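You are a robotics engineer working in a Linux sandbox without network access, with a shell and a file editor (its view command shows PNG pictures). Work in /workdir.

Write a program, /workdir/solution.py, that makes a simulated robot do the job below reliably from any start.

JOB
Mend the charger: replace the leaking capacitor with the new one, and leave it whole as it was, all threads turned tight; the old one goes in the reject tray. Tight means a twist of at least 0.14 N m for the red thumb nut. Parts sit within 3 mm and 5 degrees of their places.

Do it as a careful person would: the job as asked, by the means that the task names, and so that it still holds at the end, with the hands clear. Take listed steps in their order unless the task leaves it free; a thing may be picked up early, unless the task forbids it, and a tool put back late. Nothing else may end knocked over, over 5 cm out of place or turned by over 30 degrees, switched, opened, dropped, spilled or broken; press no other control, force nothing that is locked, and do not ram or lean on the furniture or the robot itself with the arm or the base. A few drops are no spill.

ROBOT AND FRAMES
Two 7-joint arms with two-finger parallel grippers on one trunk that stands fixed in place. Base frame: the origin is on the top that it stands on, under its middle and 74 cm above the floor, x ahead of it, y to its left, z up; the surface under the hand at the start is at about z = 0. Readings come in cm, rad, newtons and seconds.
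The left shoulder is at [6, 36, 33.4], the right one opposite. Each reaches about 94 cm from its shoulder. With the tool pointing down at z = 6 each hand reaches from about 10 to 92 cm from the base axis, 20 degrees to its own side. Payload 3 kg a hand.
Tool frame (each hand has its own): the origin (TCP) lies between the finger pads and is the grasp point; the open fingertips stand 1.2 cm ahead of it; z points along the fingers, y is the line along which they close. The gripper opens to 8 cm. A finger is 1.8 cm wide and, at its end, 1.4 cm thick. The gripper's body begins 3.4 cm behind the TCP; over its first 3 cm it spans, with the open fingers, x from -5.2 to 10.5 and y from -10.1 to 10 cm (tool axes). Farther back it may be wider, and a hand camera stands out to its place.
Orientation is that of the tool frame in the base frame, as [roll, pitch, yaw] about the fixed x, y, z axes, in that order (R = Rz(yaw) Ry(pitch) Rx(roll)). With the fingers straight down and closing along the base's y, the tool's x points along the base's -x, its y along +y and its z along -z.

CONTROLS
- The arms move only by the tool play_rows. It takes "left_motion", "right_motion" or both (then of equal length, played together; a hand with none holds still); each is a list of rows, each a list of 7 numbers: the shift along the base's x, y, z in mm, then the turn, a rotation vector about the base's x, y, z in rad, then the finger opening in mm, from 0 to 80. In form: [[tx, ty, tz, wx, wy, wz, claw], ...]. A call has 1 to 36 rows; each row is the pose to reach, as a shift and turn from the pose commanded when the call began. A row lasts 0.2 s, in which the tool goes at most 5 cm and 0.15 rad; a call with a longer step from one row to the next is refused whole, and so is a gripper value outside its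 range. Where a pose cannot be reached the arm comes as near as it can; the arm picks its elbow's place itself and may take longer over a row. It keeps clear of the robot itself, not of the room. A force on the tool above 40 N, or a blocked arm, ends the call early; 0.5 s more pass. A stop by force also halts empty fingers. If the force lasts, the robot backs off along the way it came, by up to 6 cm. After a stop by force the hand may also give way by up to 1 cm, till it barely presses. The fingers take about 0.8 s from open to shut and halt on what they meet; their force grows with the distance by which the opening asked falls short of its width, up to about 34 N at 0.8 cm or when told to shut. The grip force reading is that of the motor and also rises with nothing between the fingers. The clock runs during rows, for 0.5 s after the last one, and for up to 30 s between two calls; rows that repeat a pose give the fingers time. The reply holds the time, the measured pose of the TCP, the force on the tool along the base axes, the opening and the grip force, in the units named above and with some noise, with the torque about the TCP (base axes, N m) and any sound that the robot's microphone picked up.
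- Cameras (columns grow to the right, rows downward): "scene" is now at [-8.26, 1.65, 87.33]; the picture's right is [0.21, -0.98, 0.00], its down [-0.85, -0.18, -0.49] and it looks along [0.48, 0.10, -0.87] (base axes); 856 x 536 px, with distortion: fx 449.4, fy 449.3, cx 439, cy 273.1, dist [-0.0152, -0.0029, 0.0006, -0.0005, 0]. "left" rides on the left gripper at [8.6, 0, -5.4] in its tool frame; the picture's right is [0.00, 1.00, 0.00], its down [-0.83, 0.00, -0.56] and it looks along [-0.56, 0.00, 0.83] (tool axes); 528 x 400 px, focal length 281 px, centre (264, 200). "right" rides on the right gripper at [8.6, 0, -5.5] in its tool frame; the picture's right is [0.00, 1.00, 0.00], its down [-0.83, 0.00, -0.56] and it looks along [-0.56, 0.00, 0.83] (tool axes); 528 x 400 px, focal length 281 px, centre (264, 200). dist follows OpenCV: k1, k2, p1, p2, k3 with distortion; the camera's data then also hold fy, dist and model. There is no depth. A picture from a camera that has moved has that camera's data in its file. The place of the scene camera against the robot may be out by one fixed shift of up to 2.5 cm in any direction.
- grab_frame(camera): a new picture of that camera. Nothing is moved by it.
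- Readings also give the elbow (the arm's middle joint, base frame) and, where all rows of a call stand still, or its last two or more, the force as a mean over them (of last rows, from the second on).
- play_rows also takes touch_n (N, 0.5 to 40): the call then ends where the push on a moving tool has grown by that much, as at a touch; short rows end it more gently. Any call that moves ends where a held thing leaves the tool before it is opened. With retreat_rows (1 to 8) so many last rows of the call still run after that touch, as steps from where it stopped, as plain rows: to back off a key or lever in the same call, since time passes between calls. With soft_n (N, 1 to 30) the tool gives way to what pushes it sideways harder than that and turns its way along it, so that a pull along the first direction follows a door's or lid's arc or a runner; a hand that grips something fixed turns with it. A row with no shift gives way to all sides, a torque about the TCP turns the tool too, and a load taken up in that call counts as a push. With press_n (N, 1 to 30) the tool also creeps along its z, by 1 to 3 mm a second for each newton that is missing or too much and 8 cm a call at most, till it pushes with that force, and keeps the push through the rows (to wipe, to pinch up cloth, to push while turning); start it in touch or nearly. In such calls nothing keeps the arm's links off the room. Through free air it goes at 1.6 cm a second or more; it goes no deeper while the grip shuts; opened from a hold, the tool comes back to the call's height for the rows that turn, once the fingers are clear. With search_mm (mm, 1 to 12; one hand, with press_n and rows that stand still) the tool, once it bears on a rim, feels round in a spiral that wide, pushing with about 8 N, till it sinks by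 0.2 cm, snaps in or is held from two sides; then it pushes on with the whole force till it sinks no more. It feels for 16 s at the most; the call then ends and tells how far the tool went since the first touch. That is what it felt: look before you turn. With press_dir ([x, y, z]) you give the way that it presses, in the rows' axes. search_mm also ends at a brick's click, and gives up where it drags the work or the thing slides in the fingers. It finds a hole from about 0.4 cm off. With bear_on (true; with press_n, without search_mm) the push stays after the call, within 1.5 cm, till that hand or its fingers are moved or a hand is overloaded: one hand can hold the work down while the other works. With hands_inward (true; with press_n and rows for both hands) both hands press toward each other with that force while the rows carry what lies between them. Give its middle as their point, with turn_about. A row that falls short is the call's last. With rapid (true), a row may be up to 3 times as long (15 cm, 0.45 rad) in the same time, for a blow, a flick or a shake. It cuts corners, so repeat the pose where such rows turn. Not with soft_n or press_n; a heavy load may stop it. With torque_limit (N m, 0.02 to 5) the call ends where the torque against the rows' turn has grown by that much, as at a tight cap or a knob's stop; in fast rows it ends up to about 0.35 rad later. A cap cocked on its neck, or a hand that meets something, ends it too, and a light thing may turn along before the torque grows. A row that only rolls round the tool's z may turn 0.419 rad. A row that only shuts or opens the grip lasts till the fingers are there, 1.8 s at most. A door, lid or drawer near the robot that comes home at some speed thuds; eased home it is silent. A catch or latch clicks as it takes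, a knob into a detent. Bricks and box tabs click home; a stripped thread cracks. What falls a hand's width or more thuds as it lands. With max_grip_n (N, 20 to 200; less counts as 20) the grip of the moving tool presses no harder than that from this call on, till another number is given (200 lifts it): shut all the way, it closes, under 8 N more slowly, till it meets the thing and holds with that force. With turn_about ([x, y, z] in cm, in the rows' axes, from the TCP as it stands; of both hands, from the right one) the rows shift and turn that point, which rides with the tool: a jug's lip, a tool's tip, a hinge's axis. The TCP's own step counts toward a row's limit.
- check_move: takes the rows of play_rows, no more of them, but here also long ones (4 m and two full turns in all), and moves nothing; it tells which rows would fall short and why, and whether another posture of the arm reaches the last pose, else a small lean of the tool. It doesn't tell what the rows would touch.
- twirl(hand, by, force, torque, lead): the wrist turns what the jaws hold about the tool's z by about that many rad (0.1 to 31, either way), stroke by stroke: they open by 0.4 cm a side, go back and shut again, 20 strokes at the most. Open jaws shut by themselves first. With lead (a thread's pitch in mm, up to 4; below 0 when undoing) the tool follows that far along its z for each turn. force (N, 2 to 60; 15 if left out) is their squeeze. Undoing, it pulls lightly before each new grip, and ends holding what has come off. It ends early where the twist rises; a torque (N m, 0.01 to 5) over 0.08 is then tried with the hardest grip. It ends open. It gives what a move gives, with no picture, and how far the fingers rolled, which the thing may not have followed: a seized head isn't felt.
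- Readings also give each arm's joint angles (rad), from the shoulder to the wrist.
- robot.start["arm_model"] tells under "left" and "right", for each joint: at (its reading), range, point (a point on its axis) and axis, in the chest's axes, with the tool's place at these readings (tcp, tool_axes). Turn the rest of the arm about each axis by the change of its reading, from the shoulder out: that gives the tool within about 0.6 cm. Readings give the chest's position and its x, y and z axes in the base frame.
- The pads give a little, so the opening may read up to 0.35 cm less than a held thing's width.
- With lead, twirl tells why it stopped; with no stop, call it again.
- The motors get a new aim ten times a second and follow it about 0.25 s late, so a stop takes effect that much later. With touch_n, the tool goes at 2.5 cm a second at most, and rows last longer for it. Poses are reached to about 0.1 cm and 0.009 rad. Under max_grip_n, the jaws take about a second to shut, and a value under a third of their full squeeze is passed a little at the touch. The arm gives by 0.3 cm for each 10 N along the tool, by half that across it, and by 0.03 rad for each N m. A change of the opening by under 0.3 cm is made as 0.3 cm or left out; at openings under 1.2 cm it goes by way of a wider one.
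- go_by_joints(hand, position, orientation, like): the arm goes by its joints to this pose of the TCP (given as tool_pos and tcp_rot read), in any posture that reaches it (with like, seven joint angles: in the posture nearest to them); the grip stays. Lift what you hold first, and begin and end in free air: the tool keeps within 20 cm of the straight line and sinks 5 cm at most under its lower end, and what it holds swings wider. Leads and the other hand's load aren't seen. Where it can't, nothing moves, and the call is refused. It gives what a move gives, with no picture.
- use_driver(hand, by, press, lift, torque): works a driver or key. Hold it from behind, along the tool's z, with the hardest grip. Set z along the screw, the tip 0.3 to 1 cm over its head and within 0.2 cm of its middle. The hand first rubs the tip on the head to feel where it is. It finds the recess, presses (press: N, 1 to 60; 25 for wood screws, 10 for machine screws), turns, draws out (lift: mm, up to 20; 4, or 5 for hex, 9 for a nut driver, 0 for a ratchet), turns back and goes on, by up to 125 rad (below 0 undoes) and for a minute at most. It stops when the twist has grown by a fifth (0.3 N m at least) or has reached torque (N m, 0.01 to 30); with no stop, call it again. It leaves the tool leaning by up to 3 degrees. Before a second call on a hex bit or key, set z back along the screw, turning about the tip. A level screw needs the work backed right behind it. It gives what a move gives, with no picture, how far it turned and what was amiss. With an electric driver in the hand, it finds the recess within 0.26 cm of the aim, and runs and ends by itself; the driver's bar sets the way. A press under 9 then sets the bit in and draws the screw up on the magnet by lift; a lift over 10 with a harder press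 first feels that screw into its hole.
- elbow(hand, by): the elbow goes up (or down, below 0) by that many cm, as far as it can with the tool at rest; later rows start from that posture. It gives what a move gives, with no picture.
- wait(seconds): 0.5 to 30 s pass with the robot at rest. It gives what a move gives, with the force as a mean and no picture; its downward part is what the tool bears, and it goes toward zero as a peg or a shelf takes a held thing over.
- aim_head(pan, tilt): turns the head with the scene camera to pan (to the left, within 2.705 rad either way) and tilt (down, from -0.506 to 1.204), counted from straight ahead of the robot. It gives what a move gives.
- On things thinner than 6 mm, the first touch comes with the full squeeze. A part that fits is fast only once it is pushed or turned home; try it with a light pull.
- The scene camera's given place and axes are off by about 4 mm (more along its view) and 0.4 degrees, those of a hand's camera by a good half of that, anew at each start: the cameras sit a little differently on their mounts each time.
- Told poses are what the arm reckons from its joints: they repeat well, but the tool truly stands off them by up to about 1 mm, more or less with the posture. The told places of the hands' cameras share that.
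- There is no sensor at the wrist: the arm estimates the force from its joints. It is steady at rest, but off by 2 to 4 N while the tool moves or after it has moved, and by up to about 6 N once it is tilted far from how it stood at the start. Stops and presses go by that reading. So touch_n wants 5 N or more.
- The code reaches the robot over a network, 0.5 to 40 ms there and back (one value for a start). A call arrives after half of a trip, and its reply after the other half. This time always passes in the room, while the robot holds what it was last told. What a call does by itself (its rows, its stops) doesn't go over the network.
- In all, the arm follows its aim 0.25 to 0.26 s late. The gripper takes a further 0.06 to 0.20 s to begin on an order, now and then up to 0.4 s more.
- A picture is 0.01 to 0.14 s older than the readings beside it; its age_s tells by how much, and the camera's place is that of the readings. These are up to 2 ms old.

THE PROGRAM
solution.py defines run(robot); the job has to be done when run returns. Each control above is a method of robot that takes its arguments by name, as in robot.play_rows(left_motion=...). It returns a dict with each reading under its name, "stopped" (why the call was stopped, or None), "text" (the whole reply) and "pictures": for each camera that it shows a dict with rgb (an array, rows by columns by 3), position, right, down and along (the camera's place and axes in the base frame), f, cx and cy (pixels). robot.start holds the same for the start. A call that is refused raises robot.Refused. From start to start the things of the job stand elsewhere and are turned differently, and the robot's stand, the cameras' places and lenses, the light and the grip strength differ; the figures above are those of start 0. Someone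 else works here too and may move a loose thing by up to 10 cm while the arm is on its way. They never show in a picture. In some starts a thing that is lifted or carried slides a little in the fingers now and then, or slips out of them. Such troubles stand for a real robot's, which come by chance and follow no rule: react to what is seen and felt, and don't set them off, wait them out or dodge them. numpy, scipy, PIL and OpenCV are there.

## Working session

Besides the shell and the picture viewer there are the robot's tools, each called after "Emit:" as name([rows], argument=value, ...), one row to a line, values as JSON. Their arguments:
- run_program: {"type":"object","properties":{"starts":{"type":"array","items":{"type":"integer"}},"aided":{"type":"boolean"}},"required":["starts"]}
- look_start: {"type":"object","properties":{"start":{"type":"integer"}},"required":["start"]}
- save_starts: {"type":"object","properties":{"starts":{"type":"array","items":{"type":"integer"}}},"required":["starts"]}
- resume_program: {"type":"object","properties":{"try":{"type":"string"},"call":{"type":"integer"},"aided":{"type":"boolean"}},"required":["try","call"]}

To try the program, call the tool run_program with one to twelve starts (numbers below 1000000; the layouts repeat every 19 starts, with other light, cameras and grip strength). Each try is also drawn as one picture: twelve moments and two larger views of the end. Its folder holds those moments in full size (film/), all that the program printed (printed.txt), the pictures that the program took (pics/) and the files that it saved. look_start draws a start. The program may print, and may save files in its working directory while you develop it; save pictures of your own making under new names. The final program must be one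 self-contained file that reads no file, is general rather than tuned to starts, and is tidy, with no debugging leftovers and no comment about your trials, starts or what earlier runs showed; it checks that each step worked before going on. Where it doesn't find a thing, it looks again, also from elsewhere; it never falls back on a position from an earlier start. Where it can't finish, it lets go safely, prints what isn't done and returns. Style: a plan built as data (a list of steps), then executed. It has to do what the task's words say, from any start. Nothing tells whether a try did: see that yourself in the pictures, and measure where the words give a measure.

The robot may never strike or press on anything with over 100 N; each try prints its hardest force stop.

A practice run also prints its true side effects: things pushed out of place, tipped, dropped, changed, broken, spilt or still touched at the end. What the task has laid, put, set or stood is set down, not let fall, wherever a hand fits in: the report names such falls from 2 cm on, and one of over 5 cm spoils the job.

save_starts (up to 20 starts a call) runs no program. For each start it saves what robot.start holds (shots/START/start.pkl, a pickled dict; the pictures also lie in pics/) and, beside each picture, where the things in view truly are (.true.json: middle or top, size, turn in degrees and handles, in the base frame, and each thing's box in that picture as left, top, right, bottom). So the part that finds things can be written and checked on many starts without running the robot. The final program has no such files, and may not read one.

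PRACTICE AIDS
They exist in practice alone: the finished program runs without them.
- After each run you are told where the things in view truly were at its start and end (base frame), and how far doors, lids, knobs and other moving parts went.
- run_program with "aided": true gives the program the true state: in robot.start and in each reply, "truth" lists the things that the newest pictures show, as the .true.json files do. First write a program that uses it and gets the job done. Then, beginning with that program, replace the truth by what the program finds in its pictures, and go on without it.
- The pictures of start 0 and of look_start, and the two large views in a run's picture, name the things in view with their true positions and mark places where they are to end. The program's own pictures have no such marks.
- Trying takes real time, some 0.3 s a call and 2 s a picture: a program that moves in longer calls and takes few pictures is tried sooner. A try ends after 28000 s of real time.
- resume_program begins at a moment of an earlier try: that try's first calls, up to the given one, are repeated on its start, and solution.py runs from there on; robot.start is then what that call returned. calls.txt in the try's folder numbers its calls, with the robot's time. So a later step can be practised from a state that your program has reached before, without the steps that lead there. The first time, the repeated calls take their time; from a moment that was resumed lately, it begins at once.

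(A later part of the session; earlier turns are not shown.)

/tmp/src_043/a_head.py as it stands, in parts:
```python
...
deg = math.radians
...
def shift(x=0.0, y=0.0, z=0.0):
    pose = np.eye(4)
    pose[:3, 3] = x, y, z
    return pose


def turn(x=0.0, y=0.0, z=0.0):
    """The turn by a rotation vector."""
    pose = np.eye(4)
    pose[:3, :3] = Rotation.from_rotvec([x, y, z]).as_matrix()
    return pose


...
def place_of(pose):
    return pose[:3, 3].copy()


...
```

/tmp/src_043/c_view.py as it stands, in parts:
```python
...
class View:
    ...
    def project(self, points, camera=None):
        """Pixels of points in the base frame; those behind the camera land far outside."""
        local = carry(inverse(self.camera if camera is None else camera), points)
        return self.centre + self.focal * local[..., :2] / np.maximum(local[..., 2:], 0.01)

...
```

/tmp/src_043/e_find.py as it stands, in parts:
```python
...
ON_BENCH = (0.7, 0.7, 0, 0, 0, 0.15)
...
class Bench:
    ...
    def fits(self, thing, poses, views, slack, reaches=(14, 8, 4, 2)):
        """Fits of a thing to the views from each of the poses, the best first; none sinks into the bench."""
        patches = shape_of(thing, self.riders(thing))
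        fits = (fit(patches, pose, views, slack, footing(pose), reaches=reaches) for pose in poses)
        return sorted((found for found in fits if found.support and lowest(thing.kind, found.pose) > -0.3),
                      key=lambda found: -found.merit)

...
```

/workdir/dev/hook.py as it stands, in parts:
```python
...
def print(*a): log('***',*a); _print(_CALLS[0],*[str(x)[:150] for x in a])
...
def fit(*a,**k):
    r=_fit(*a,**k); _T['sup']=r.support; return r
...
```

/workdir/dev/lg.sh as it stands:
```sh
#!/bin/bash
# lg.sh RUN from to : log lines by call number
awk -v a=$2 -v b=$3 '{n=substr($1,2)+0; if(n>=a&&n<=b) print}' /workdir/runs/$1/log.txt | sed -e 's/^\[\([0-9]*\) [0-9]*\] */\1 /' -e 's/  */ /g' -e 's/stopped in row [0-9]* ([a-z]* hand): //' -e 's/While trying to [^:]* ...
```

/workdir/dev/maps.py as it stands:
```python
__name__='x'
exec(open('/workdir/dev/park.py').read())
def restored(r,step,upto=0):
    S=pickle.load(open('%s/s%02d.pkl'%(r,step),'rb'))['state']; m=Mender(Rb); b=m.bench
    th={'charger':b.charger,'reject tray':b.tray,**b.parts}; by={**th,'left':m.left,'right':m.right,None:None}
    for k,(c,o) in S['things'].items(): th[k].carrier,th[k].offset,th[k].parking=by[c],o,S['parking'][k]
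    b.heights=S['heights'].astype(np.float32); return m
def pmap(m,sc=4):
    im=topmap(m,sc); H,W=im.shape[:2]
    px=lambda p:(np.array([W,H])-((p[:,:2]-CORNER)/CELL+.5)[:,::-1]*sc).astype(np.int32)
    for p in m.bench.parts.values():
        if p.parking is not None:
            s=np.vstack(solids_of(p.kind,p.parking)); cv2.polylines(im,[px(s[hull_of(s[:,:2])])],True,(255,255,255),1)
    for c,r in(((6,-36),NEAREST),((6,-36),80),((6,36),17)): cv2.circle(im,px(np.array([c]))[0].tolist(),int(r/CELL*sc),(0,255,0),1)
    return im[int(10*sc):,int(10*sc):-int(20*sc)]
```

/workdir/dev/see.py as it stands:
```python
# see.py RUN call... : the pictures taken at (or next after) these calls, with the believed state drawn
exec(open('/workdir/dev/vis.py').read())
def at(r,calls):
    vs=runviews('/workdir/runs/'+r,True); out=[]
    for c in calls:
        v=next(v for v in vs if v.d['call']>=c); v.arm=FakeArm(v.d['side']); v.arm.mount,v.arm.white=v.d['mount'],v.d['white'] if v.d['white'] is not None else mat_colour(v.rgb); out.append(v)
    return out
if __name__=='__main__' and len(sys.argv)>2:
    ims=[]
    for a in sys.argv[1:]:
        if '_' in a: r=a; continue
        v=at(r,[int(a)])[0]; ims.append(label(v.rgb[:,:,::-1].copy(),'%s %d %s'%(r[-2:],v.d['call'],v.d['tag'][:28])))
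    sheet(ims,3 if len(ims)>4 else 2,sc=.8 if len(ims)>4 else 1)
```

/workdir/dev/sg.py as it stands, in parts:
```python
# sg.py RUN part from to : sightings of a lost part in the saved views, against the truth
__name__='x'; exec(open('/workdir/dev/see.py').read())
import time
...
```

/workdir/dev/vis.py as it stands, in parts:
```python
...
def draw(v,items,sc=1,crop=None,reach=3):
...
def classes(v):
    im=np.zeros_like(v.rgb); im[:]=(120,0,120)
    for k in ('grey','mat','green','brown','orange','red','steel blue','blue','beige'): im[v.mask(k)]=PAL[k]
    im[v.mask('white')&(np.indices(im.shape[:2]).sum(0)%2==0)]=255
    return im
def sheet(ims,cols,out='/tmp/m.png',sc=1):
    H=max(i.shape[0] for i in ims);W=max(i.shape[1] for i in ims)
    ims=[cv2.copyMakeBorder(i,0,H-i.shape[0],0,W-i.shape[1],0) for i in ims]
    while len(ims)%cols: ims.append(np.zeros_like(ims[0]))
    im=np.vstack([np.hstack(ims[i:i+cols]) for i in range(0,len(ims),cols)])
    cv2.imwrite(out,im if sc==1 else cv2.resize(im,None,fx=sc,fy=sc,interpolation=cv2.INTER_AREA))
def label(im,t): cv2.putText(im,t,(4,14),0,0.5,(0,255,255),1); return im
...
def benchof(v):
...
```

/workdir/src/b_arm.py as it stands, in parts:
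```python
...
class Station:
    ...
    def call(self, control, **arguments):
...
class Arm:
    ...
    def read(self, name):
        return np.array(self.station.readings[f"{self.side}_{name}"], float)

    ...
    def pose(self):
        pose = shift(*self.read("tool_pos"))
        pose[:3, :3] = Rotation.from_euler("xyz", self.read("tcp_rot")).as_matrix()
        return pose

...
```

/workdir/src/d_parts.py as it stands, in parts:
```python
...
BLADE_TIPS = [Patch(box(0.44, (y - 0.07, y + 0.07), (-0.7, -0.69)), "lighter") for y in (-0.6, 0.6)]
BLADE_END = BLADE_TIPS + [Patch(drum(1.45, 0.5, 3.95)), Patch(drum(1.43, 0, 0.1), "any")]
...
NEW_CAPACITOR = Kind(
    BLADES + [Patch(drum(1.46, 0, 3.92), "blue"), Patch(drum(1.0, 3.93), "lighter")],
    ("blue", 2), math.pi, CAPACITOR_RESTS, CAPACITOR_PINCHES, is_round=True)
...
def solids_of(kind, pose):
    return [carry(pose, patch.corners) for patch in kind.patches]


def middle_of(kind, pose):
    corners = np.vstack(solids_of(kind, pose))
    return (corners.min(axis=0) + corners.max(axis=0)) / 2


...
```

```bash
cd /workdir; cp -r src /tmp/src_045; bash dev/lg.sh 045_start42 45 120 210; echo;  bash dev/lg.sh 045_start44 225 340 170; echo; bash dev/lg.sh 045_start66 215 330 170
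```

```text
50 {'old capa': False, 'new capa': (17, -2, 0), 'board': False, 'first sl': (25, -11, 120), 'second s': (30, 7, 90), 'guard': False, 'first nu': (20, -9, 90), 'second n': (20, 5, 90)}
50 STEP 3 undo the first thumb nut j [ 1.1 0.2 0.2 -0.3]
54 find charger [26.13 19.92 5.6 ] yaw89.9 err[ 0.13 -0.08 0. ] true -90.0/0
58 confirm charger d[-0.01 -0.03 0. ] dyaw0.0 s0.76
64 twirl z12.14 F [-1.2, 1.8, -2.5] gap 3.43 fingers rolled: -16.232 | strokes: 6 T[-0.18, -0.06, -0.05]
66 twirl z12.40 F [-1.0, 1.0, -1.9] gap 3.2 fingers rolled: -16.232 | strokes: 6 T[-0.08, -0.04, -0.08]
68 twirl z12.78 F [-0.8, 0.7, -1.9] gap 2.11 fingers rolled: -6.807 | strokes: 3 | stopped: it has come off its thread and is still held T[-0.02, 0.08, -0.13]
68 take hold[-0.15 -0. 1.45] rot[ -0. 0. 150.2] gap2.11
71 play_rows z18.07 F [-1.4, 0.7, -1.1] gap 1.12 the held thing left the tool 
71 *** the first nut slipped out of the fingers.
83 examine first nut at [23. 14. 12.] s0.82/m72/t171/z11.1 s0.70/m66/t180/z11.3 s0.99/m57/t2/z10.8 n76 5s [22.89 14.11 11.95] yaw-158.3 tilt170.8 err[ 0.09 -0.09 0.55] true 76.0/0
83 find first nut [22.89 14.11 11.95] yaw-158.3 tilt170.8 err[ 0.09 -0.09 0.55] true 76.0/0
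84 choose_grasp right move it w2.1 [22.9 14.1 12.8] yaw112 lean-25 awk0.0
88 confirm first nut d[ 0.11 -0.27 0. ] dyaw-0.1 s0.37
93 take hold[-0.11 0. 0.24] rot[-108.5 -107.5 33.1] gap2.07
94 play_rows z18.03 F [-0.3, 1.6, -2.3] gap 1.22 the held thing left the tool 
94 *** the first nut slipped out of the fingers.
106 examine first nut at [23. 14. 12.] s0.64/m61/t180/z11.3 s0.67/m54/t173/z11.1 s0.96/m53/t1/z10.8 n65 4s [22.86 14.06 11.98] yaw-143.9 tilt180.0 err[ 0.16 -0.14 0.58] true 60.0/0
106 find first nut [22.86 14.06 11.98] yaw-143.9 tilt180.0 err[ 0.16 -0.14 0.58] true 60.0/0
107 choose_grasp right move it w2.1 [22.9 14.1 13. ] yaw66 lean-25 awk0.0
111 confirm first nut d[-0.11 -0.06 0. ] dyaw-0.9 s0.60
114 take hold[ 0.14 -0. 0.35] rot[ -40.3 -150.4 8.9] gap2.07
115 play_rows z17.85 F [-0.8, 1.5, -1.3] gap 1.22 the held thing left the tool 
115 *** the first nut slipped out of the fingers.

230 find reject tray [32.95 -2.22 1.4 ] yaw76.9 err[-0.05 0.18 -0. ] true -103.0/0
230 STEP 10 gather what has gone astray j [ 1.8 -0.2 -1. -0.5]
230 STEP 11 plug in the new capacitor j [ 1.8 -0.2 -1. -0.5]
234 find charger [30.91 15.13 5.6 ] yaw89.9 err[ 0.01 0.13 -0. ] true -90.0/0
238 find new capacitor [26.34 30.25 1.5 ] yaw-137.0 tilt90.0 err[-0.26 -0.05 0. ] true 42.0/90
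239 choose_grasp right move it w2.9 [27.6 31.5 1.8] yaw-137 lean25 awk0.0
243 confirm new capacitor d[ 0.02 -0.06 0. ] dyaw-0.1 s0.82
246 take hold[ 0.06 -0. 0.35] rot[ -0.1 -114.9 0.1] gap2.86
249 choose_place [ 23.6 -12. 1.8] yaw-0 lean25 tilt90 rest90
254 play_rows z1.68 F [2.5, -0.1, -0.1] gap 2.86 TOUCH 
257 set_down new capacitor s0.24 [ 25.17 -11.65 1.5 ] yaw-1.4 tilt90.0 err[-0.03 0.15 0. ] true 90.0/90
261 find new capacitor [ 25.09 -11.67 1.5 ] yaw0.1 tilt90.0 err[-0.11 0.13 0. ] true 90.0/90
262 elbow z17.96 F [1.9, 0.3, -1.0] gap 4.34 right hand OOR: row 1 
271 choose_grasp left pass it over w2.9 [ 24.2 -11.7 1.7] yaw0 lean-0 awk0.0
275 confirm new capacitor d[0.88 0.05 0. ] dyaw1.0 s0.36
280 take hold[ 0.76 -0. 0.26] rot[ -0.3 -90. 0.3] gap2.86
285 *** the blades of the new capacitor were not seen.
286 choose_place [ 23.1 -12. 1.7] yaw-0 lean0 tilt90 rest90
290 play_rows z1.74 F [-2.3, 2.2, 1.2] gap 2.86 TOUCH 
294 elbow z4.68 F [0.9, 1.8, 0.3] gap 4.34 left hand OOR: row 1 
306 find new capacitor [ 23.08 -11.9 1.5 ] yaw-0.2 tilt90.0 err[-0.02 0.1 0. ] true 90.0/90
306 set_down new capacitor s0.73 [ 23.08 -11.9 1.5 ] yaw-0.2 tilt90.0 err[-0.02 0.1 0. ] true 90.0/90
310 find charger [30.94 15.16 5.6 ] yaw90.0 err[ 0.04 0.16 -0. ] true -90.0/0
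314 find new capacitor [ 23.09 -11.91 1.5 ] yaw0.0 tilt90.0 err[-0.01 0.09 0. ] true 90.0/90
323 choose_grasp left pass it over w2.9 [ 22.2 -11.9 1.7] yaw0 lean-0 awk2.1
327 confirm new capacitor d[ 0.65 -0.02 0. ] dyaw-0.8 s0.40
330 take hold[0.68 0. 0.2 ] rot[ 0.1 -90. -0.1] gap2.86
335 *** the blades of the new capacitor were not seen.
336 choose_place [ 24.1 -11. 1.7] yaw0 lean-0 tilt90 rest90
340 play_rows z1.72 F [-1.2, 1.4, 1.7] gap 2.86 TOUCH 

217 place_in_tray [39.6 6.5 4.4] yaw72 lean20
220 confirm reject tray d[ 0. -0.01 0. ] dyaw-0.3 s0.84
222 play_rows z4.59 F [1.7, -1.1, 1.7] gap 2.87 TOUCH 
228 find reject tray [39.67 6.73 1.4 ] yaw71.7 err[ 0.17 0.03 -0. ] true -108.0/0
228 STEP 10 gather what has gone astray j [ 1.3 0.2 -0.4 -0.8]
228 STEP 11 plug in the new capacitor j [ 1.3 0.2 -0.4 -0.8]
232 find charger [36.08 25.14 5.6 ] yaw90.2 err[ 0.08 0.14 -0. ] true -90.0/0
236 find new capacitor [20.31 21.38 1.5 ] yaw68.0 tilt90.0 err[ 0.11 -0.02 0. ] true 86.0/90
237 choose_grasp right move it w4.6 [20.3 21.4 1.7] yaw177 lean-0 awk0.0
241 confirm new capacitor d[0.12 0. 0. ] dyaw0.2 s0.62
246 take hold[ 0.06 -1.62 0.24] rot[-69.3 69.2 69.2] gap4.65
249 choose_place [30.9 -3. 1.7] yaw-150 lean0 tilt90 rest90
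253 play_rows z1.73 F [0.8, -0.3, 2.0] gap 4.65 TOUCH 
256 set_down new capacitor s0.60 [31.23 -3.13 1.5 ] yaw30.2 tilt90.0 err[ 0.23 -0.23 -0. ] true 30.0/90
260 find new capacitor [31.31 -3.08 1.5 ] yaw30.3 tilt90.0 err[ 0.31 -0.18 -0. ] true 30.0/90
269 choose_grasp left pass it over w2.9 [30.7 -2.1 1.7] yaw-60 lean-0 awk0.0
273 *** the new capacitor is not where it was.
286 find charger [36.08 25.1 5.6 ] yaw90.0 err[ 0.08 0.1 -0. ] true -90.0/0
290 find new capacitor [31.3 -3.08 1.5 ] yaw100.5 tilt90.0 err[ 0.3 -0.18 0. ] true 30.0/90
291 choose_grasp right move it w4.6 [31.1 -2.9 1.7] yaw30 lean-0 awk0.0
295 confirm new capacitor d[0. 0.01 0. ] dyaw-1.1 s0.62
298 take hold[-0.04 1.62 0.16] rot[ 69.3 69.3 -69.3] gap4.65
301 choose_place [32. -3. 1.6] yaw90 lean0 tilt90 rest90
305 play_rows z1.67 F [2.8, -1.3, 1.7] gap 4.65 TOUCH 
308 set_down new capacitor s0.28 [32.16 -3.15 1.5 ] yaw91.2 tilt90.0 err[0.16 0.05 0. ] true 91.0/90
312 find new capacitor [32.14 -3.13 1.5 ] yaw-88.7 tilt90.0 err[0.14 0.07 0. ] true 91.0/90
321 choose_grasp left pass it over w2.9 [31.2 -3.2 1.7] yaw1 lean-0 awk0.0
325 *** the new capacitor is not where it was.
```

```bash
cd /workdir && cat > dev/cz.py <<'EOF'
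# cz.py RUN part call... : zoomed pictures with the believed pose (before the picture) drawn
__name__='x'; exec(open('/workdir/dev/see.py').read())
ims=[]
for a in sys.argv[1:]:
    if 'start' in a: r=a; continue
    if not a.isdigit(): name=a.replace('_',' '); continue
    v=at(r,[int(a)])[0]; b=benchof(v); p=b.th[name]; pose=p.pose if p.offset is not None else v.d['state']['last'][name]
    c=v.project(middle_of(p.kind,pose)); s=np.ptp(v.project(np.vstack(solids_of(p.kind,pose))),axis=0).max()*1.7; sc=300/s
    im=draw(v,[(p.kind.patches,pose)] if os.environ.get('D') else [],sc=sc)
    ims.append(label(cv2.getRectSubPix(im,(300,300),tuple((c*sc).tolist())),'%s %d %s'%(r[-2:],v.d['call'],v.d['side'][0])))
sheet(ims,4)
EOF
python3 dev/cz.py new_capacitor 045_start44 238 257 261 275 285 293 306 314 045_start66 236 256 260 273 290 308 312 325
```

```text
(no output)
```

View /tmp/m.png

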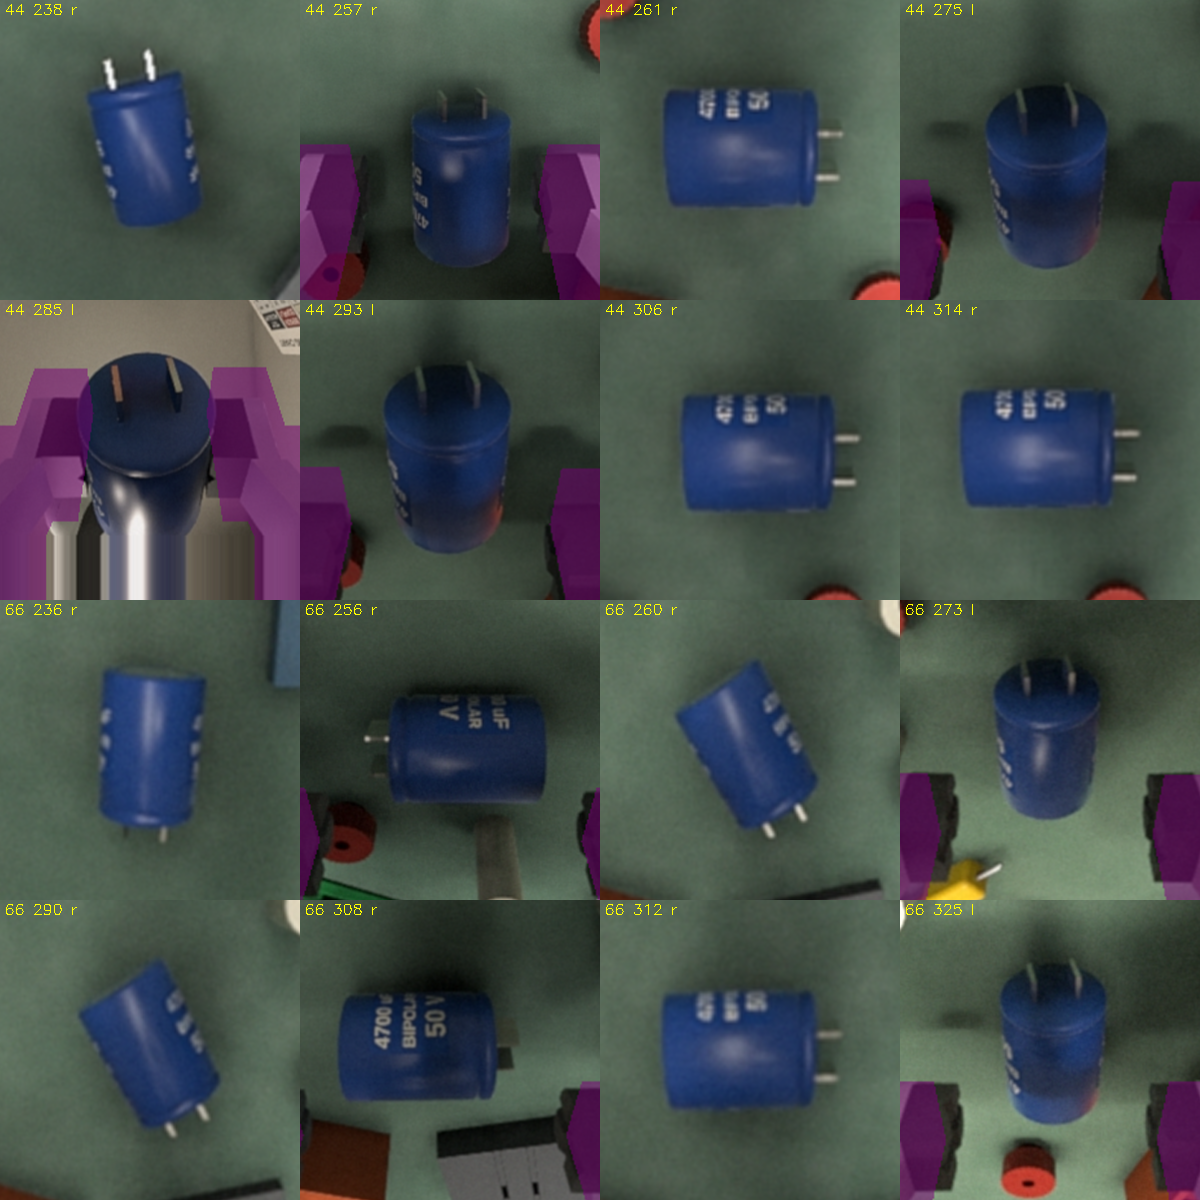

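```bash
cd /workdir && cat > dev/cf.py <<'EOF'
__name__='x'; exec(open('/workdir/dev/see.py').read())
ims=[]
def crop(v,items,pose,cls=False):
    c=v.project(middle_of(NEW_CAPACITOR,pose)); sc=2.2
    im=cv2.resize(classes(v),None,fx=sc,fy=sc,interpolation=0) if cls else draw(v,items,sc=sc)
    return cv2.getRectSubPix(im,(300,330),tuple((c*sc).tolist()))
for r,c in(('045_start44',275),('045_start66',273),('045_start66',325)):
    v=at(r,[c])[0]; b=benchof(v); p=b.th['new capacitor']; f=b.fits(p,[p.pose],[v],ON_BENCH,reaches=(20,10,5,2))[0]
    t=[t for t in v.d['truth'] if t['name']=='new capacitor'][0]
    print(r,c,v.arm.white,f.support,place_of(f.pose)-place_of(p.pose),middle_of(p.kind,p.pose)-t['centre'],middle_of(p.kind,f.pose)-t['centre'])
    ims+=[crop(v,[(p.kind.patches,p.pose)],p.pose),crop(v,[(p.kind.patches,f.pose)],p.pose),crop(v,[],p.pose,True)]
    ims.append(v.rgb[:330,114:414,::-1].copy())
v=at('045_start44',[285])[0]; b=benchof(v); p=b.th['new capacitor']
ends=[fit(BLADE_END,p.pose@turn(z=deg(roll)),[v],(0.3,0.3,0.3,0.02,0.02,2.0)) for roll in range(0,180,15)]
tips=[fit(BLADE_TIPS,e.pose,[v],(0.1,0.1,0.1,0,0,2.0),reaches=(4,3,3,2)) for e in ends]
print([round(e.support,2) for e in ends],[round(e.support,2) for e in tips])
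k=int(np.argmax([t.support for t in tips])); P=p.pose@shift(z=-2)
ims+=[crop(v,[(BLADE_END,p.pose)],P),crop(v,[(BLADE_END,ends[0].pose)],P),crop(v,[(BLADE_END,tips[k].pose)],P),crop(v,[],P)]
sheet(ims,4)
EOF
python3 dev/cf.py
```

```text
045_start44 275 [-0.17 -0.17  4.57] 0.36220472440944884 [0.88 0.05 0.  ] [-0.11  0.13  0.  ] [0.78 0.22 0.  ]
045_start66 273 [-0.16 -0.21  4.7 ] 0.22962962962962963 [-0.07  0.2   0.  ] [ 0.31 -0.18 -0.  ] [ 0.09 -0.02  0.  ]
045_start66 325 [-0.16 -0.21  4.7 ] 0.18518518518518517 [-0.29  0.18  0.  ] [0.14 0.07 0.  ] [-0.14  0.11  0.  ]
[np.float64(0.48), np.float64(0.31), np.float64(0.16), np.float64(0.25), np.float64(0.26), np.float64(0.27), np.float64(0.2), np.float64(0.16), np.float64(0.34), np.float64(0.15), np.float64(0.25), np.float64(0.48)] [np.float64(0.44), np.float64(0.15), 0.0, np.float64(0.15), np.float64(0.1), 0.0, 0.0, 0.0, 0.0, 0.0, np.float64(0.2), np.float64(0.44)]
```

View /tmp/m.png

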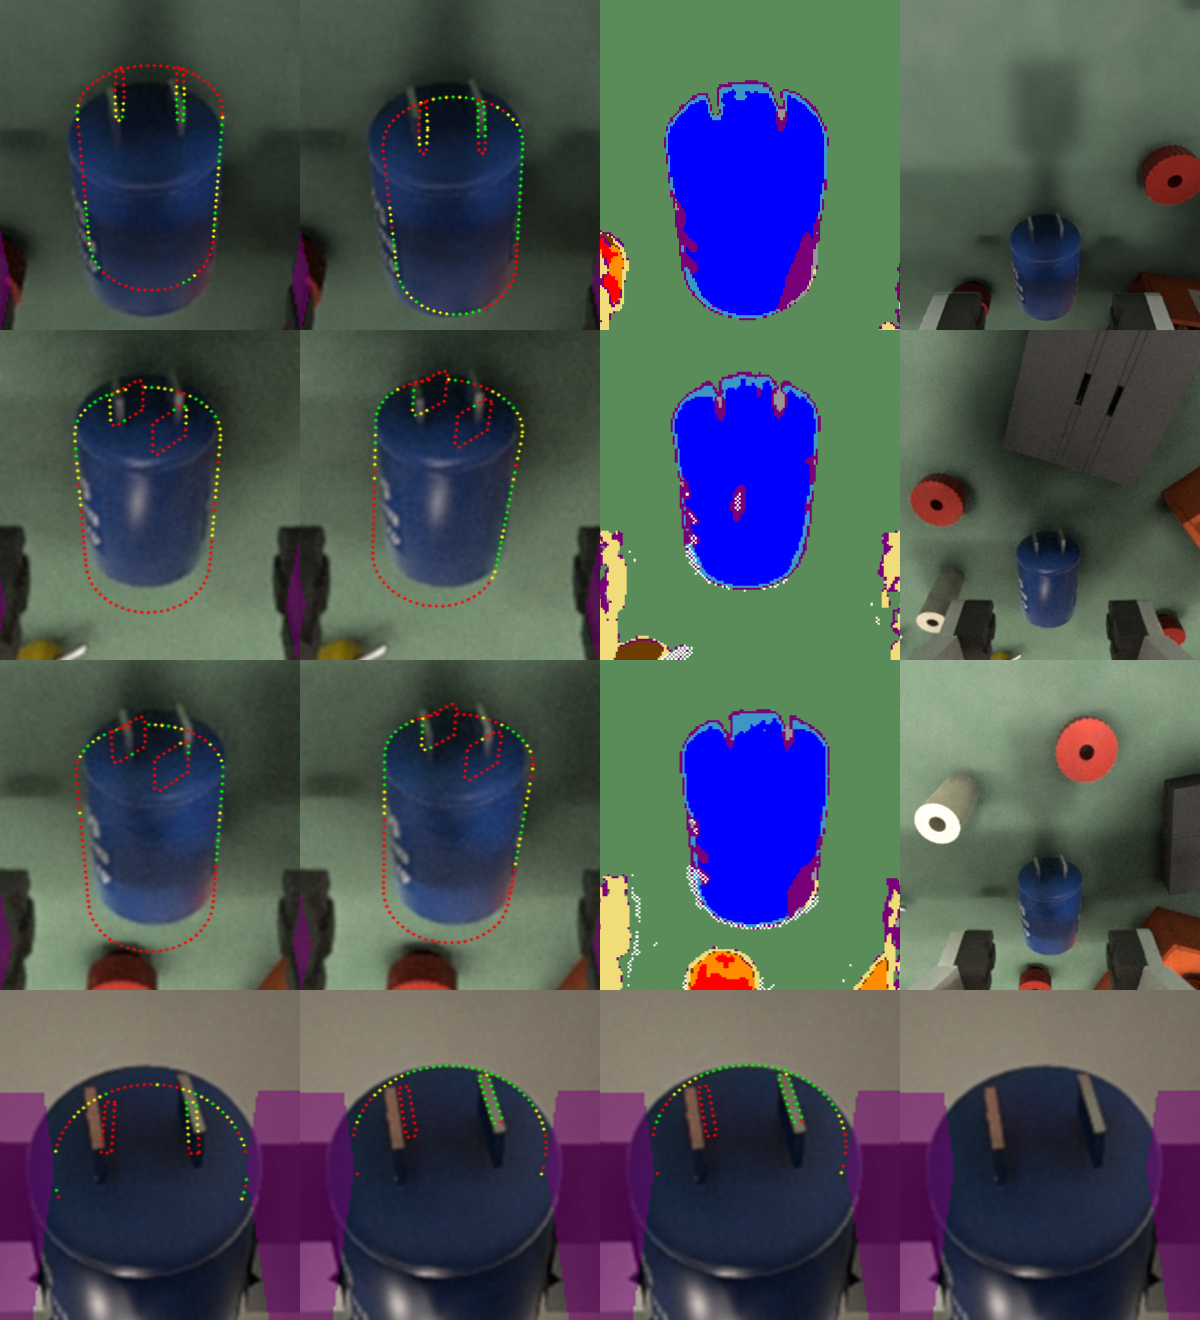

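```bash
cd /workdir && bash dev/lg.sh 045_start61 50 52 270; bash dev/lg.sh 045_start61 170 200 170; bash dev/lg.sh 045_start61 305 342 170; echo; bash dev/lg.sh 045_start60 46 175 200;  bash dev/lg.sh 045_start60 480 550 200
```

```text
52 confirm charger d[-0.02 0.08 0. ] dyaw0.1 s0.77
174 choose_place [13. -7. 2.2] yaw90 lean-0 tilt0 rest0
178 play_rows z2.15 F [1.1, 0.6, 2.9] gap 1.44 TOUCH 
181 set_down second sleeve s0.99 [13.1 -7.09 1.6 ] yaw89.4 err[0. 0.01 0. ] true -90.0/0
181 STEP 8 lift off the board j [0.7 0.1 0.4 0.3]
185 find charger [26.04 20.16 5.6 ] yaw89.9 err[ 0.04 0.16 -0. ] true -90.0/0
189 confirm charger d[-0.02 -0.09 0. ] dyaw-0.0 s0.80
192 take hold[ 0.04 -0. 1.86] rot[-0. -0.1 0. ] gap2.95
308 find charger [26.02 20.15 5.6 ] yaw89.8 err[ 0.02 0.15 -0. ] true -90.0/0
312 find board [26.87 37.99 2.8 ] yaw60.0 err[ 0.07 0.09 -0.1 ] true -120.0/0
321 choose_grasp left move it w3.0 [26.6 37.6 3.4] yaw60 lean25 awk1.8
325 confirm board d[ 0.12 -0.19 0. ] dyaw0.3 s0.84
328 take hold[-1.2 -0. 1.48] rot[ -0. -24.9 -0. ] gap2.95
330 choose_place [26.7 37.6 3.5] yaw60 lean25 tilt0 rest0
331 elbow z17.93 F [0.2, 0.1, 0.0] gap 2.95 left hand OOR: row 1 
334 *** the guard is not where it was.
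336 choose_place [26.7 37.6 3.5] yaw60 lean25 tilt0 rest0
337 elbow z17.96 F [-1.2, -0.4, -0.1] gap 2.95 left hand OOR: row 1 
340 *** the guard is not where it was.
342 choose_place [26.7 37.6 3.5] yaw60 lean25 tilt0 rest0

47 {'old capa': False, 'new capa': (24, -14, 0), 'board': False, 'first sl': (25, -8, 180), 'second s': (13, -3, 120), 'guard': (20, -3, 90), 'first nu': (13, -7, 120), 'second n': (31, -15, 180)}
47 STEP 3 undo the first thumb nut j [ 1.1 0.1 0.2 -0.3]
51 find charger [26.1 14.93 5.6 ] yaw89.8 err[ 0.1 -0.07 0. ] true -90.0/0
55 confirm charger d[-0.02 -0.05 0. ] dyaw0.1 s0.75
59 twirl z12.02 F [2.6, -3.0, 1.2] gap 3.44 fingers rolled: -16.232 | strokes: 6 T[0.54, 0.23, 0.01]
61 twirl z12.21 F [0.5, -0.6, 1.7] gap 3.19 fingers rolled: -16.232 | strokes: 6 T[0.11, 0.13, -0.06]
63 twirl z12.80 F [0.3, -1.5, -3.0] gap 2.11 fingers rolled: -6.807 | strokes: 3 | stopped: it has come off its thread and is still held T[0.36, 0.32, -0.03]
63 take hold[-0.06 -0. 1.45] rot[ 0.4 0.1 150. ] gap2.11
66 play_rows z18.10 F [-0.4, -1.0, -0.6] gap 1.12 the held thing left the tool 
66 *** the first nut slipped out of the fingers.
78 examine first nut at [23. 9. 12.] s0.94/m52/t1/z10.7 s0.66/m49/t172/z11.1 s0.52/m40/t180/z11.3 n81 5s [22.9 8.97 11.42] yaw-3.0 tilt1.4 err[ 0.1 -0.13 0.02] true 59.0/0
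78 find first nut [22.9 8.97 11.42] yaw-3.0 tilt1.4 err[ 0.1 -0.13 0.02] true 59.0/0
79 choose_grasp right fit it w2.1 [22.9 9. 12.2] yaw-3 lean-0 awk0.0
83 confirm first nut d[-0.06 0.06 0. ] dyaw-0.2 s0.96
86 take hold[0.05 0. 1.5 ] rot[0. 1.2 0.2] gap1.98
87 play_rows z12.24 F [2.4, -1.0, 1.8] gap 1.98 TOUCH 
89 *** the first nut is stuck.
94 find charger [26.08 14.8 5.6 ] yaw89.9 err[ 0.08 -0.1 0. ] true -90.0/0
98 confirm charger d[-0.01 -0.03 0. ] dyaw0.2 s0.69
102 twirl z12.21 F [1.7, -0.6, 0.9] gap 2.01 fingers rolled: -3.665 | strokes: 2 | stopped: it has come off its thread and is still held T[0.23, 0.01, -0.03]
102 take hold[-0.12 -0. 1.45] rot[ 0.3 0.1 150.3] gap2.01
124 choose_place [13. -7.1 1.5] yaw90 lean0 tilt0 rest0
128 play_rows z1.25 F [1.0, -2.0, 3.1] gap 1.98 TOUCH 
131 set_down first nut s0.80 [13.1 -7.19 0.67] yaw90.0 err[ 0.1 -0.09 -0.03] true 67.0/0
131 STEP 4 undo the second thumb nut j [1. 0.2 0.1 0.3]
135 find charger [26.07 14.82 5.6 ] yaw89.9 err[ 0.07 -0.08 0. ] true -90.0/0
139 confirm charger d[-0.03 -0.02 0. ] dyaw0.1 s0.85
143 twirl z11.88 F [1.7, -2.3, -1.0] gap 3.44 fingers rolled: -16.232 | strokes: 6 T[0.42, 0.2, -0.07]
145 twirl z12.08 F [3.0, -1.3, 0.4] gap 3.19 fingers rolled: -16.232 | strokes: 6 T[0.62, 0.33, -0.15]
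147 twirl z12.69 F [1.7, 0.7, 1.6] gap 2.11 fingers rolled: -6.807 | strokes: 3 | stopped: it has come off its thread and is still held T[0.28, 0.32, 0.01]
147 take hold[-0.15 -0. 1.45] rot[ -0. 0. 150.] gap2.11
150 play_rows z18.03 F [4.3, -1.6, 0.9] gap 1.12 the held thing left the tool 
150 *** the second nut slipped out of the fingers.
162 examine second nut at [22. 19. 11.] s0.80/m62/t90/z10.0 s0.80/m62/t90/z10.0 s0.79/m60/t90/z10.0 n66 4s [21.92 19.41 11.06] yaw-111.9 tilt90.0 err[ 0.02 -0.19 -0.24] true 158.0/90
162 find second nut [21.92 19.41 11.06] yaw-111.9 tilt90.0 err[ 0.02 -0.19 -0.24] true 158.0/90
163 choose_grasp right move it w2.1 [21.9 19.3 11.7] yaw68 lean-25 awk0.8
167 confirm second nut d[0.03 0.25 0. ] dyaw0.8 s0.79
171 take hold[-0.49 0. 1. ] rot[151.7 0. 96.8] gap1.98
174 choose_place [ 26.7 -18.4 1.3] yaw120 lean45 tilt20 rest0
480 find charger [26.03 14.89 5.6 ] yaw90.4 err[ 0.03 -0.01 -0. ] true -90.0/0
484 find guard [25.13 31.94 0.8 ] yaw30.9 err[ 0.13 -0.06 -0. ] true -149.0/0
485 choose_grasp right fit it w5.5 [25.1 31.9 1.6] yaw31 lean-0 awk2.6
489 confirm guard d[-0.02 0.06 0. ] dyaw-0.2 s0.86
494 take hold[ 0.05 -0. 1.58] rot[-0. -0.1 0. ] gap5.46
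495 play_rows z18.07 F [0.0, -0.8, 0.3] gap 4.56 heard: thud | the held thing left the tool 
495 *** the guard slipped out of the fingers.
499 find charger [26.02 14.91 5.6 ] yaw90.4 err[ 0.02 0.01 -0. ] true -90.0/0
515 examine guard at [22. 38. 1.] s0.59/m124/t0/z-0.0 s0.57/m120/t0/z-0.0 n2 0s [22.6 39.49 0.8 ] yaw44.7 err[ 0.1 -0.11 -0. ] true -135.0/180
515 find guard [22.6 39.49 0.8 ] yaw44.7 err[ 0.1 -0.11 -0. ] true -135.0/180
515 *** neither hand can get at the guard.
519 find charger [26.1 14.9 5.6] yaw90.4 err[ 0.1 0. -0. ] true -90.0/0
529 elbow z18.03 F [2.1, -1.3, 1.8] gap 4.56 right hand OOR: row 1 
544 examine guard at [21. 38. 1.] s0.55/m121/t0/z-0.0 s0.46/m89/t0/z-0.0 s0.51/m87/t6/z-0.2 n3 0s [22.36 39.16 0.8 ] yaw44.5 err[-0.14 -0.44 -0. ] true -135.0/180
544 find guard [22.36 39.16 0.8 ] yaw44.5 err[-0.14 -0.44 -0. ] true -135.0/180
544 *** neither hand can get at the guard.
548 find charger [26.02 14.89 5.6 ] yaw90.4 err[ 0.02 -0.01 -0. ] true -90.0/0
```

```bash
cd /workdir && cat > dev/mp.py <<'EOF'
# mp.py RUN:STEP ... : height maps with parking
exec(open('/workdir/dev/maps.py').read())
sheet([label(pmap(restored('runs/'+a.split(':')[0],int(a.split(':')[1])),sc=3).copy(),a) for a in sys.argv[1:]],3)
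EOF
python3 dev/mp.py 045_start61:3 045_start61:9 045_start60:3 045_start60:15 043_start42:3 043_start42:9
```

```text
(no output)
```

View /tmp/m.png

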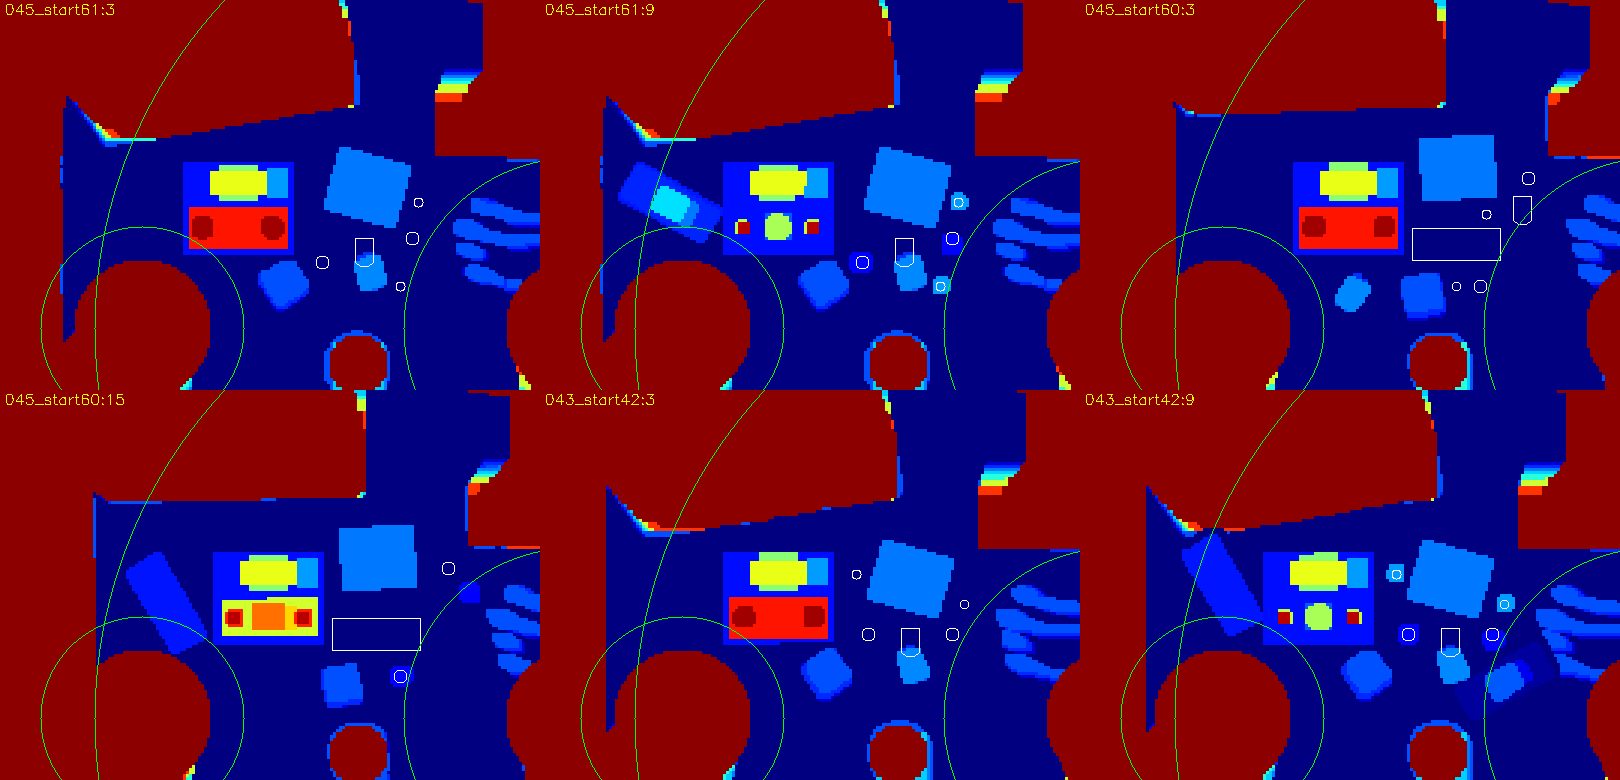

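```bash
cd /workdir && bash dev/lg.sh 045_start54 232 395 150 | grep -v 'elbow\|find charger'; echo; bash dev/lg.sh 045_start65 240 365 150| grep -v 'elbow\|find charger'; echo;  bash dev/lg.sh 045_start64 375 470 190| grep -v 'elbow\|find charger'; bash dev/lg.sh 045_start60 176 235 150| grep -v 'elbow\|find charger'
```

```text
232 find reject tray [27.98 -0.49 1.4 ] yaw86.2 err[ 0.08 0.01 -0. ] true -94.0/0
232 STEP 10 gather what has gone astray j [ 0.2 -0.2 0.8 -0.8]
232 STEP 11 plug in the new capacitor j [ 0.2 -0.2 0.8 -0.8]
240 find new capacitor [11.48 17.46 1.5 ] yaw74.0 tilt90.0 err[0.18 0.16 0. ] true -106.0/90
241 choose_grasp right move it w2.9 [11.4 17.2 1.7] yaw74 lean-0 awk0.0
245 confirm new capacitor d[ 0. -0.11 0. ] dyaw-0.3 s0.67
248 take hold[1.51 0. 0.24] rot[ 0.2 -90.1 -0.2] gap2.86
251 choose_place [ 28.9 -15.9 1.7] yaw-30 lean-0 tilt90 rest90
255 play_rows z1.72 F [-0.6, 1.0, 0.1] gap 2.86 TOUCH 
279 examine new capacitor at [ 28. -18. 2.] s0.83/m99/t90/z0.0 s0.82/m98/t90/z0.0 s0.83/m98/t90/z0.0 n24 2s [ 28.21 -18.16 1.5 ] yaw59.1 tilt90.0 err[
279 find new capacitor [ 28.21 -18.16 1.5 ] yaw59.1 tilt90.0 err[ 0.31 -0.16 0. ] true -120.0/90
279 set_down new capacitor s0.73 [ 28.21 -18.16 1.5 ] yaw59.1 tilt90.0 err[ 0.31 -0.16 0. ] true -120.0/90
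284 find new capacitor [ 28.19 -18.19 1.5 ] yaw59.7 tilt90.0 err[ 0.29 -0.19 0. ] true -120.0/90
293 choose_grasp left pass it over w2.9 [ 27.1 -17.6 1.7] yaw-30 lean-0 awk0.0
297 confirm new capacitor d[-0.12 -0.07 0. ] dyaw-0.2 s0.70
298 play_rows z2.58 F [-0.7, 0.3, 0.8] gap 4.4 TOUCH 
298 *** the fingers met something on their way to the new capacitor.
315 find new capacitor [ 28.2 -18.23 1.5 ] yaw59.1 tilt90.0 err[ 0.4 -0.13 0. ] true -120.0/90
316 choose_grasp right move it w2.9 [ 28.7 -18.5 1.7] yaw-31 lean-0 awk0.0
320 confirm new capacitor d[-0.06 0.07 0. ] dyaw0.9 s0.70
321 play_rows z2.63 F [-1.2, 1.0, 0.3] gap 4.36 TOUCH 
321 *** the fingers met something on their way to the new capacitor.
331 find new capacitor [ 28.19 -18.22 1.5 ] yaw59.4 tilt90.0 err[ 0.39 -0.12 0. ] true -120.0/90
341 choose_grasp left pass it over w2.9 [ 27.1 -17.6 1.7] yaw-31 lean-0 awk0.0
345 confirm new capacitor d[-0.18 -0.07 0. ] dyaw0.3 s0.64
346 play_rows z2.54 F [2.5, 1.2, 1.1] gap 4.4 TOUCH 
346 *** the fingers met something on their way to the new capacitor.
363 find new capacitor [ 28.14 -18.33 1.5 ] yaw59.1 tilt90.0 err[ 0.34 -0.23 0. ] true -121.0/90
372 choose_grasp left move it w2.9 [ 26.7 -17.4 1.8] yaw149 lean25 awk0.0
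377 confirm new capacitor d[0.02 0.27 0. ] dyaw0.7 s0.70
382 take hold[-0.32 0. 0.4 ] rot[-50.4 50.5 -79.3] gap2.88
385 choose_place [ 25.5 -13. 2. ] yaw180 lean25 tilt90 rest90
389 play_rows z2.01 F [0.5, 0.5, 4.1] gap 2.88 TOUCH 
392 set_down new capacitor s0.37 [ 27.07 -12.65 1.5 ] yaw91.5 tilt90.0 err[-0.03 0.25 0. ] true -88.0/90

240 confirm new capacitor d[-0.05 -0.06 0. ] dyaw0.3 s0.66
243 take hold[ 2.06 -0. 0.16] rot[ 0.1 -90.1 -0.1] gap2.86
246 choose_place [ 33.4 -16. 1.6] yaw-0 lean-0 tilt90 rest90
250 play_rows z1.65 F [1.7, 0.2, -2.3] gap 2.86 TOUCH 
257 find new capacitor [ 33.01 -16.23 1.5 ] yaw0.7 tilt90.0 err[0.01 0.07 0. ] true -90.0/90
257 set_down new capacitor s0.32 [ 33.01 -16.23 1.5 ] yaw0.7 tilt90.0 err[0.01 0.07 0. ] true -90.0/90
262 find new capacitor [ 33.04 -16.25 1.5 ] yaw0.3 tilt90.0 err[0.04 0.05 0. ] true -90.0/90
271 choose_grasp left pass it over w2.9 [ 32.1 -16.3 1.7] yaw0 lean-0 awk0.0
275 confirm new capacitor d[-0.3 -0. 0. ] dyaw2.2 s0.51
276 play_rows z2.62 F [0.2, -0.4, 0.5] gap 4.4 TOUCH 
276 *** the fingers met something on their way to the new capacitor.
293 find new capacitor [ 33.1 -16.25 1.5 ] yaw0.3 tilt90.0 err[0.1 0.05 0. ] true -90.0/90
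294 choose_grasp right move it w2.9 [ 34. -16.3 1.7] yaw0 lean-0 awk0.0
298 confirm new capacitor d[-0.12 -0.01 0. ] dyaw-0.0 s0.57
301 take hold[ 2.49 -0. 0.21] rot[ -0.3 -90. 0.3] gap2.84
304 choose_place [ 33.9 -16. 1.7] yaw-0 lean0 tilt90 rest90
308 play_rows z1.70 F [0.1, 0.2, -3.3] gap 2.84 TOUCH 
315 find new capacitor [ 33.01 -16.15 1.5 ] yaw0.2 tilt90.0 err[0.01 0.05 0. ] true -90.0/90
315 set_down new capacitor s0.29 [ 33.01 -16.15 1.5 ] yaw0.2 tilt90.0 err[0.01 0.05 0. ] true -90.0/90
319 find new capacitor [ 33.03 -16.12 1.5 ] yaw-0.3 tilt90.0 err[0.03 0.08 0. ] true -90.0/90
328 choose_grasp left pass it over w2.9 [ 32.1 -16.1 1.7] yaw-0 lean-0 awk0.0
332 confirm new capacitor d[-0.32 -0.05 0. ] dyaw3.5 s0.47
333 play_rows z2.64 F [1.3, 0.0, 1.4] gap 4.4 TOUCH 
333 *** the fingers met something on their way to the new capacitor.
350 find new capacitor [ 33.02 -16.12 1.5 ] yaw0.3 tilt90.0 err[0.02 0.08 0. ] true -90.0/90
351 choose_grasp right move it w2.9 [ 33.9 -16.1 1.7] yaw0 lean-0 awk0.0
355 confirm new capacitor d[-0.02 -0.07 0. ] dyaw0.4 s0.49
358 take hold[2.48 0. 0.21] rot[ -0.3 -90.1 0.3] gap2.86
361 choose_place [ 33.9 -16. 1.7] yaw0 lean0 tilt90 rest90
365 play_rows z1.70 F [2.8, 0.4, -0.9] gap 2.86 TOUCH 

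380 find guard [18.96 20.05 0.8 ] yaw150.0 err[-0.04 0.05 -0. ] true -30.0/0
381 choose_grasp right fit it w5.5 [19. 20.1 1.6] yaw150 lean-0 awk0.7
385 confirm guard d[0.02 0.01 0. ] dyaw-0.1 s0.86
389 take hold[-0.03 0. 1.65] rot[ 0. -0.2 -0. ] gap5.46
393 gauge hold[-0.05 0.06 1.7 ] rot[ 0.1 -0.1 0.1] s0.97 [32.62 15.18 14.03] yaw89.6 tilt0.3 err[-0.08 0.08 -0.07] true -90.0/0
393 confirm charger d[ 0.2 -0.01 0. ] dyaw-0.7 s0.63
396 play_rows z10.81 F [-0.1, 1.8, -0.3] gap 5.46 TOUCH 
396 slide_home guard left 0.51 F[-0.1 1.8 -0.3]
397 play_rows z10.80 F [-0.7, 1.4, 1.2] gap 5.46 the right tool went since the first touch: [0.05, -0.16, -0.01] | it sank and bears again, or is held from two sides 
398 play_rows z10.80 F [-1.1, 0.8, 1.3] gap 5.46 TOUCH 
398 slide_home guard left 0.50 F[-1.1 0.8 1.3]
398 *** the guard does not go down.
401 choose_place [19.1 20. 1.7] yaw90 lean0 tilt0 rest0
405 play_rows z2.13 F [-0.8, -0.2, 0.5] gap 5.46 TOUCH 
408 set_down guard s0.86 [19.05 20.04 0.8 ] yaw89.9 err[-0.05 0.14 0. ] true -90.0/0
416 find guard [19.03 20.06 0.8 ] yaw90.1 err[-0.07 0.16 0. ] true -90.0/0
417 choose_grasp right fit it w5.5 [19. 20.1 1.6] yaw90 lean-0 awk0.0
421 confirm guard d[ 0.01 -0.04 0. ] dyaw-0.2 s0.83
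424 take hold[ 0.01 -0. 1.65] rot[-0. 0. 0.] gap5.46
425 play_rows z13.49 F [-0.2, 0.9, -0.7] gap 4.55 the held thing left the tool 
425 *** the guard slipped out of the fingers.
442 examine guard at [19. 18. 1.] s0.98/m309/t0/z-0.0 s0.97/m308/t0/z-0.0 s0.97/m245/t1/z-0.2 n4 0s [19.28 19.85 0.8 ] yaw89.9 err[-0.02 0.05 -0. ] true -90.0/0
442 find guard [19.28 19.85 0.8 ] yaw89.9 err[-0.02 0.05 -0. ] true -90.0/0
443 choose_grasp right fit it w5.5 [19.3 19.9 1.6] yaw90 lean-0 awk0.0
447 confirm guard d[-0.06 0.03 0. ] dyaw-0.2 s0.84
452 take hold[-0.04 -0. 1.73] rot[-0. 0.2 0. ] gap5.46
456 gauge hold[0. 0.06 1.78] rot[-0.2 0.3 0. ] s0.97 [32.65 15.18 14.06] yaw90.0 tilt0.4 err[-0.05 0.08 -0.04] true -90.0/1
456 confirm charger d[0.14 0.03 0. ] dyaw-0.2 s0.63
461 play_rows z10.39 F [-0.3, -0.5, 0.6] gap 5.46 TOUCH 
461 slide_home guard left 0.01 F[-0.3 -0.5 0.6]
463 STEP 16 turn the second thumb nut tight j [ 1.4 0.4 -0.3 -0.6]
178 play_rows z1.49 F [-1.1, -1.0, 0.8] gap 1.98 TOUCH 
181 set_down second nut s1.00 [ 26.85 -18.61 0.68] yaw124.6 err[ 0.05 -0.11 -0.02] true 143.0/0
181 STEP 5 lift off the guard j [ 0.6 0.3 0.5 -0.1]
189 confirm charger d[-0.02 -0.1 0. ] dyaw0.2 s0.75
194 take hold[ 0.06 -0. 1.6 ] rot[-0. 0. 0.] gap5.46
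199 choose_place [25.1 32. 1.6] yaw30 lean0 tilt0 rest0
203 play_rows z1.54 F [1.6, 0.3, -0.4] gap 5.46 TOUCH 
206 set_down guard s0.95 [25.09 32. 0.8 ] yaw30.8 err[ 0.09 0. -0. ] true -149.0/0
206 STEP 6 lift off the first sleeve j [1.1 0.9 0.3 0.9]
214 confirm charger d[-0.02 0.09 0. ] dyaw-0.0 s0.69
218 take hold[ 0.02 -0. 2.19] rot[-0. -0.1 0.1] gap1.46
223 choose_place [25. -8. 2.2] yaw180 lean0 tilt0 rest0
227 play_rows z2.20 F [0.3, -0.9, 2.0] gap 1.46 TOUCH 
230 set_down first sleeve s0.99 [25.15 -8.16 1.6 ] yaw-178.9 err[ 0.15 -0.06 0. ] true 1.0/0
230 STEP 7 lift off the second sleeve j [ 0.7 0.2 0.2 -1.9]
```

```bash
cd /workdir && python3 dev/see.py 045_start54 258 297 320 045_start65 275 298 332
```

```text
(no output)
```

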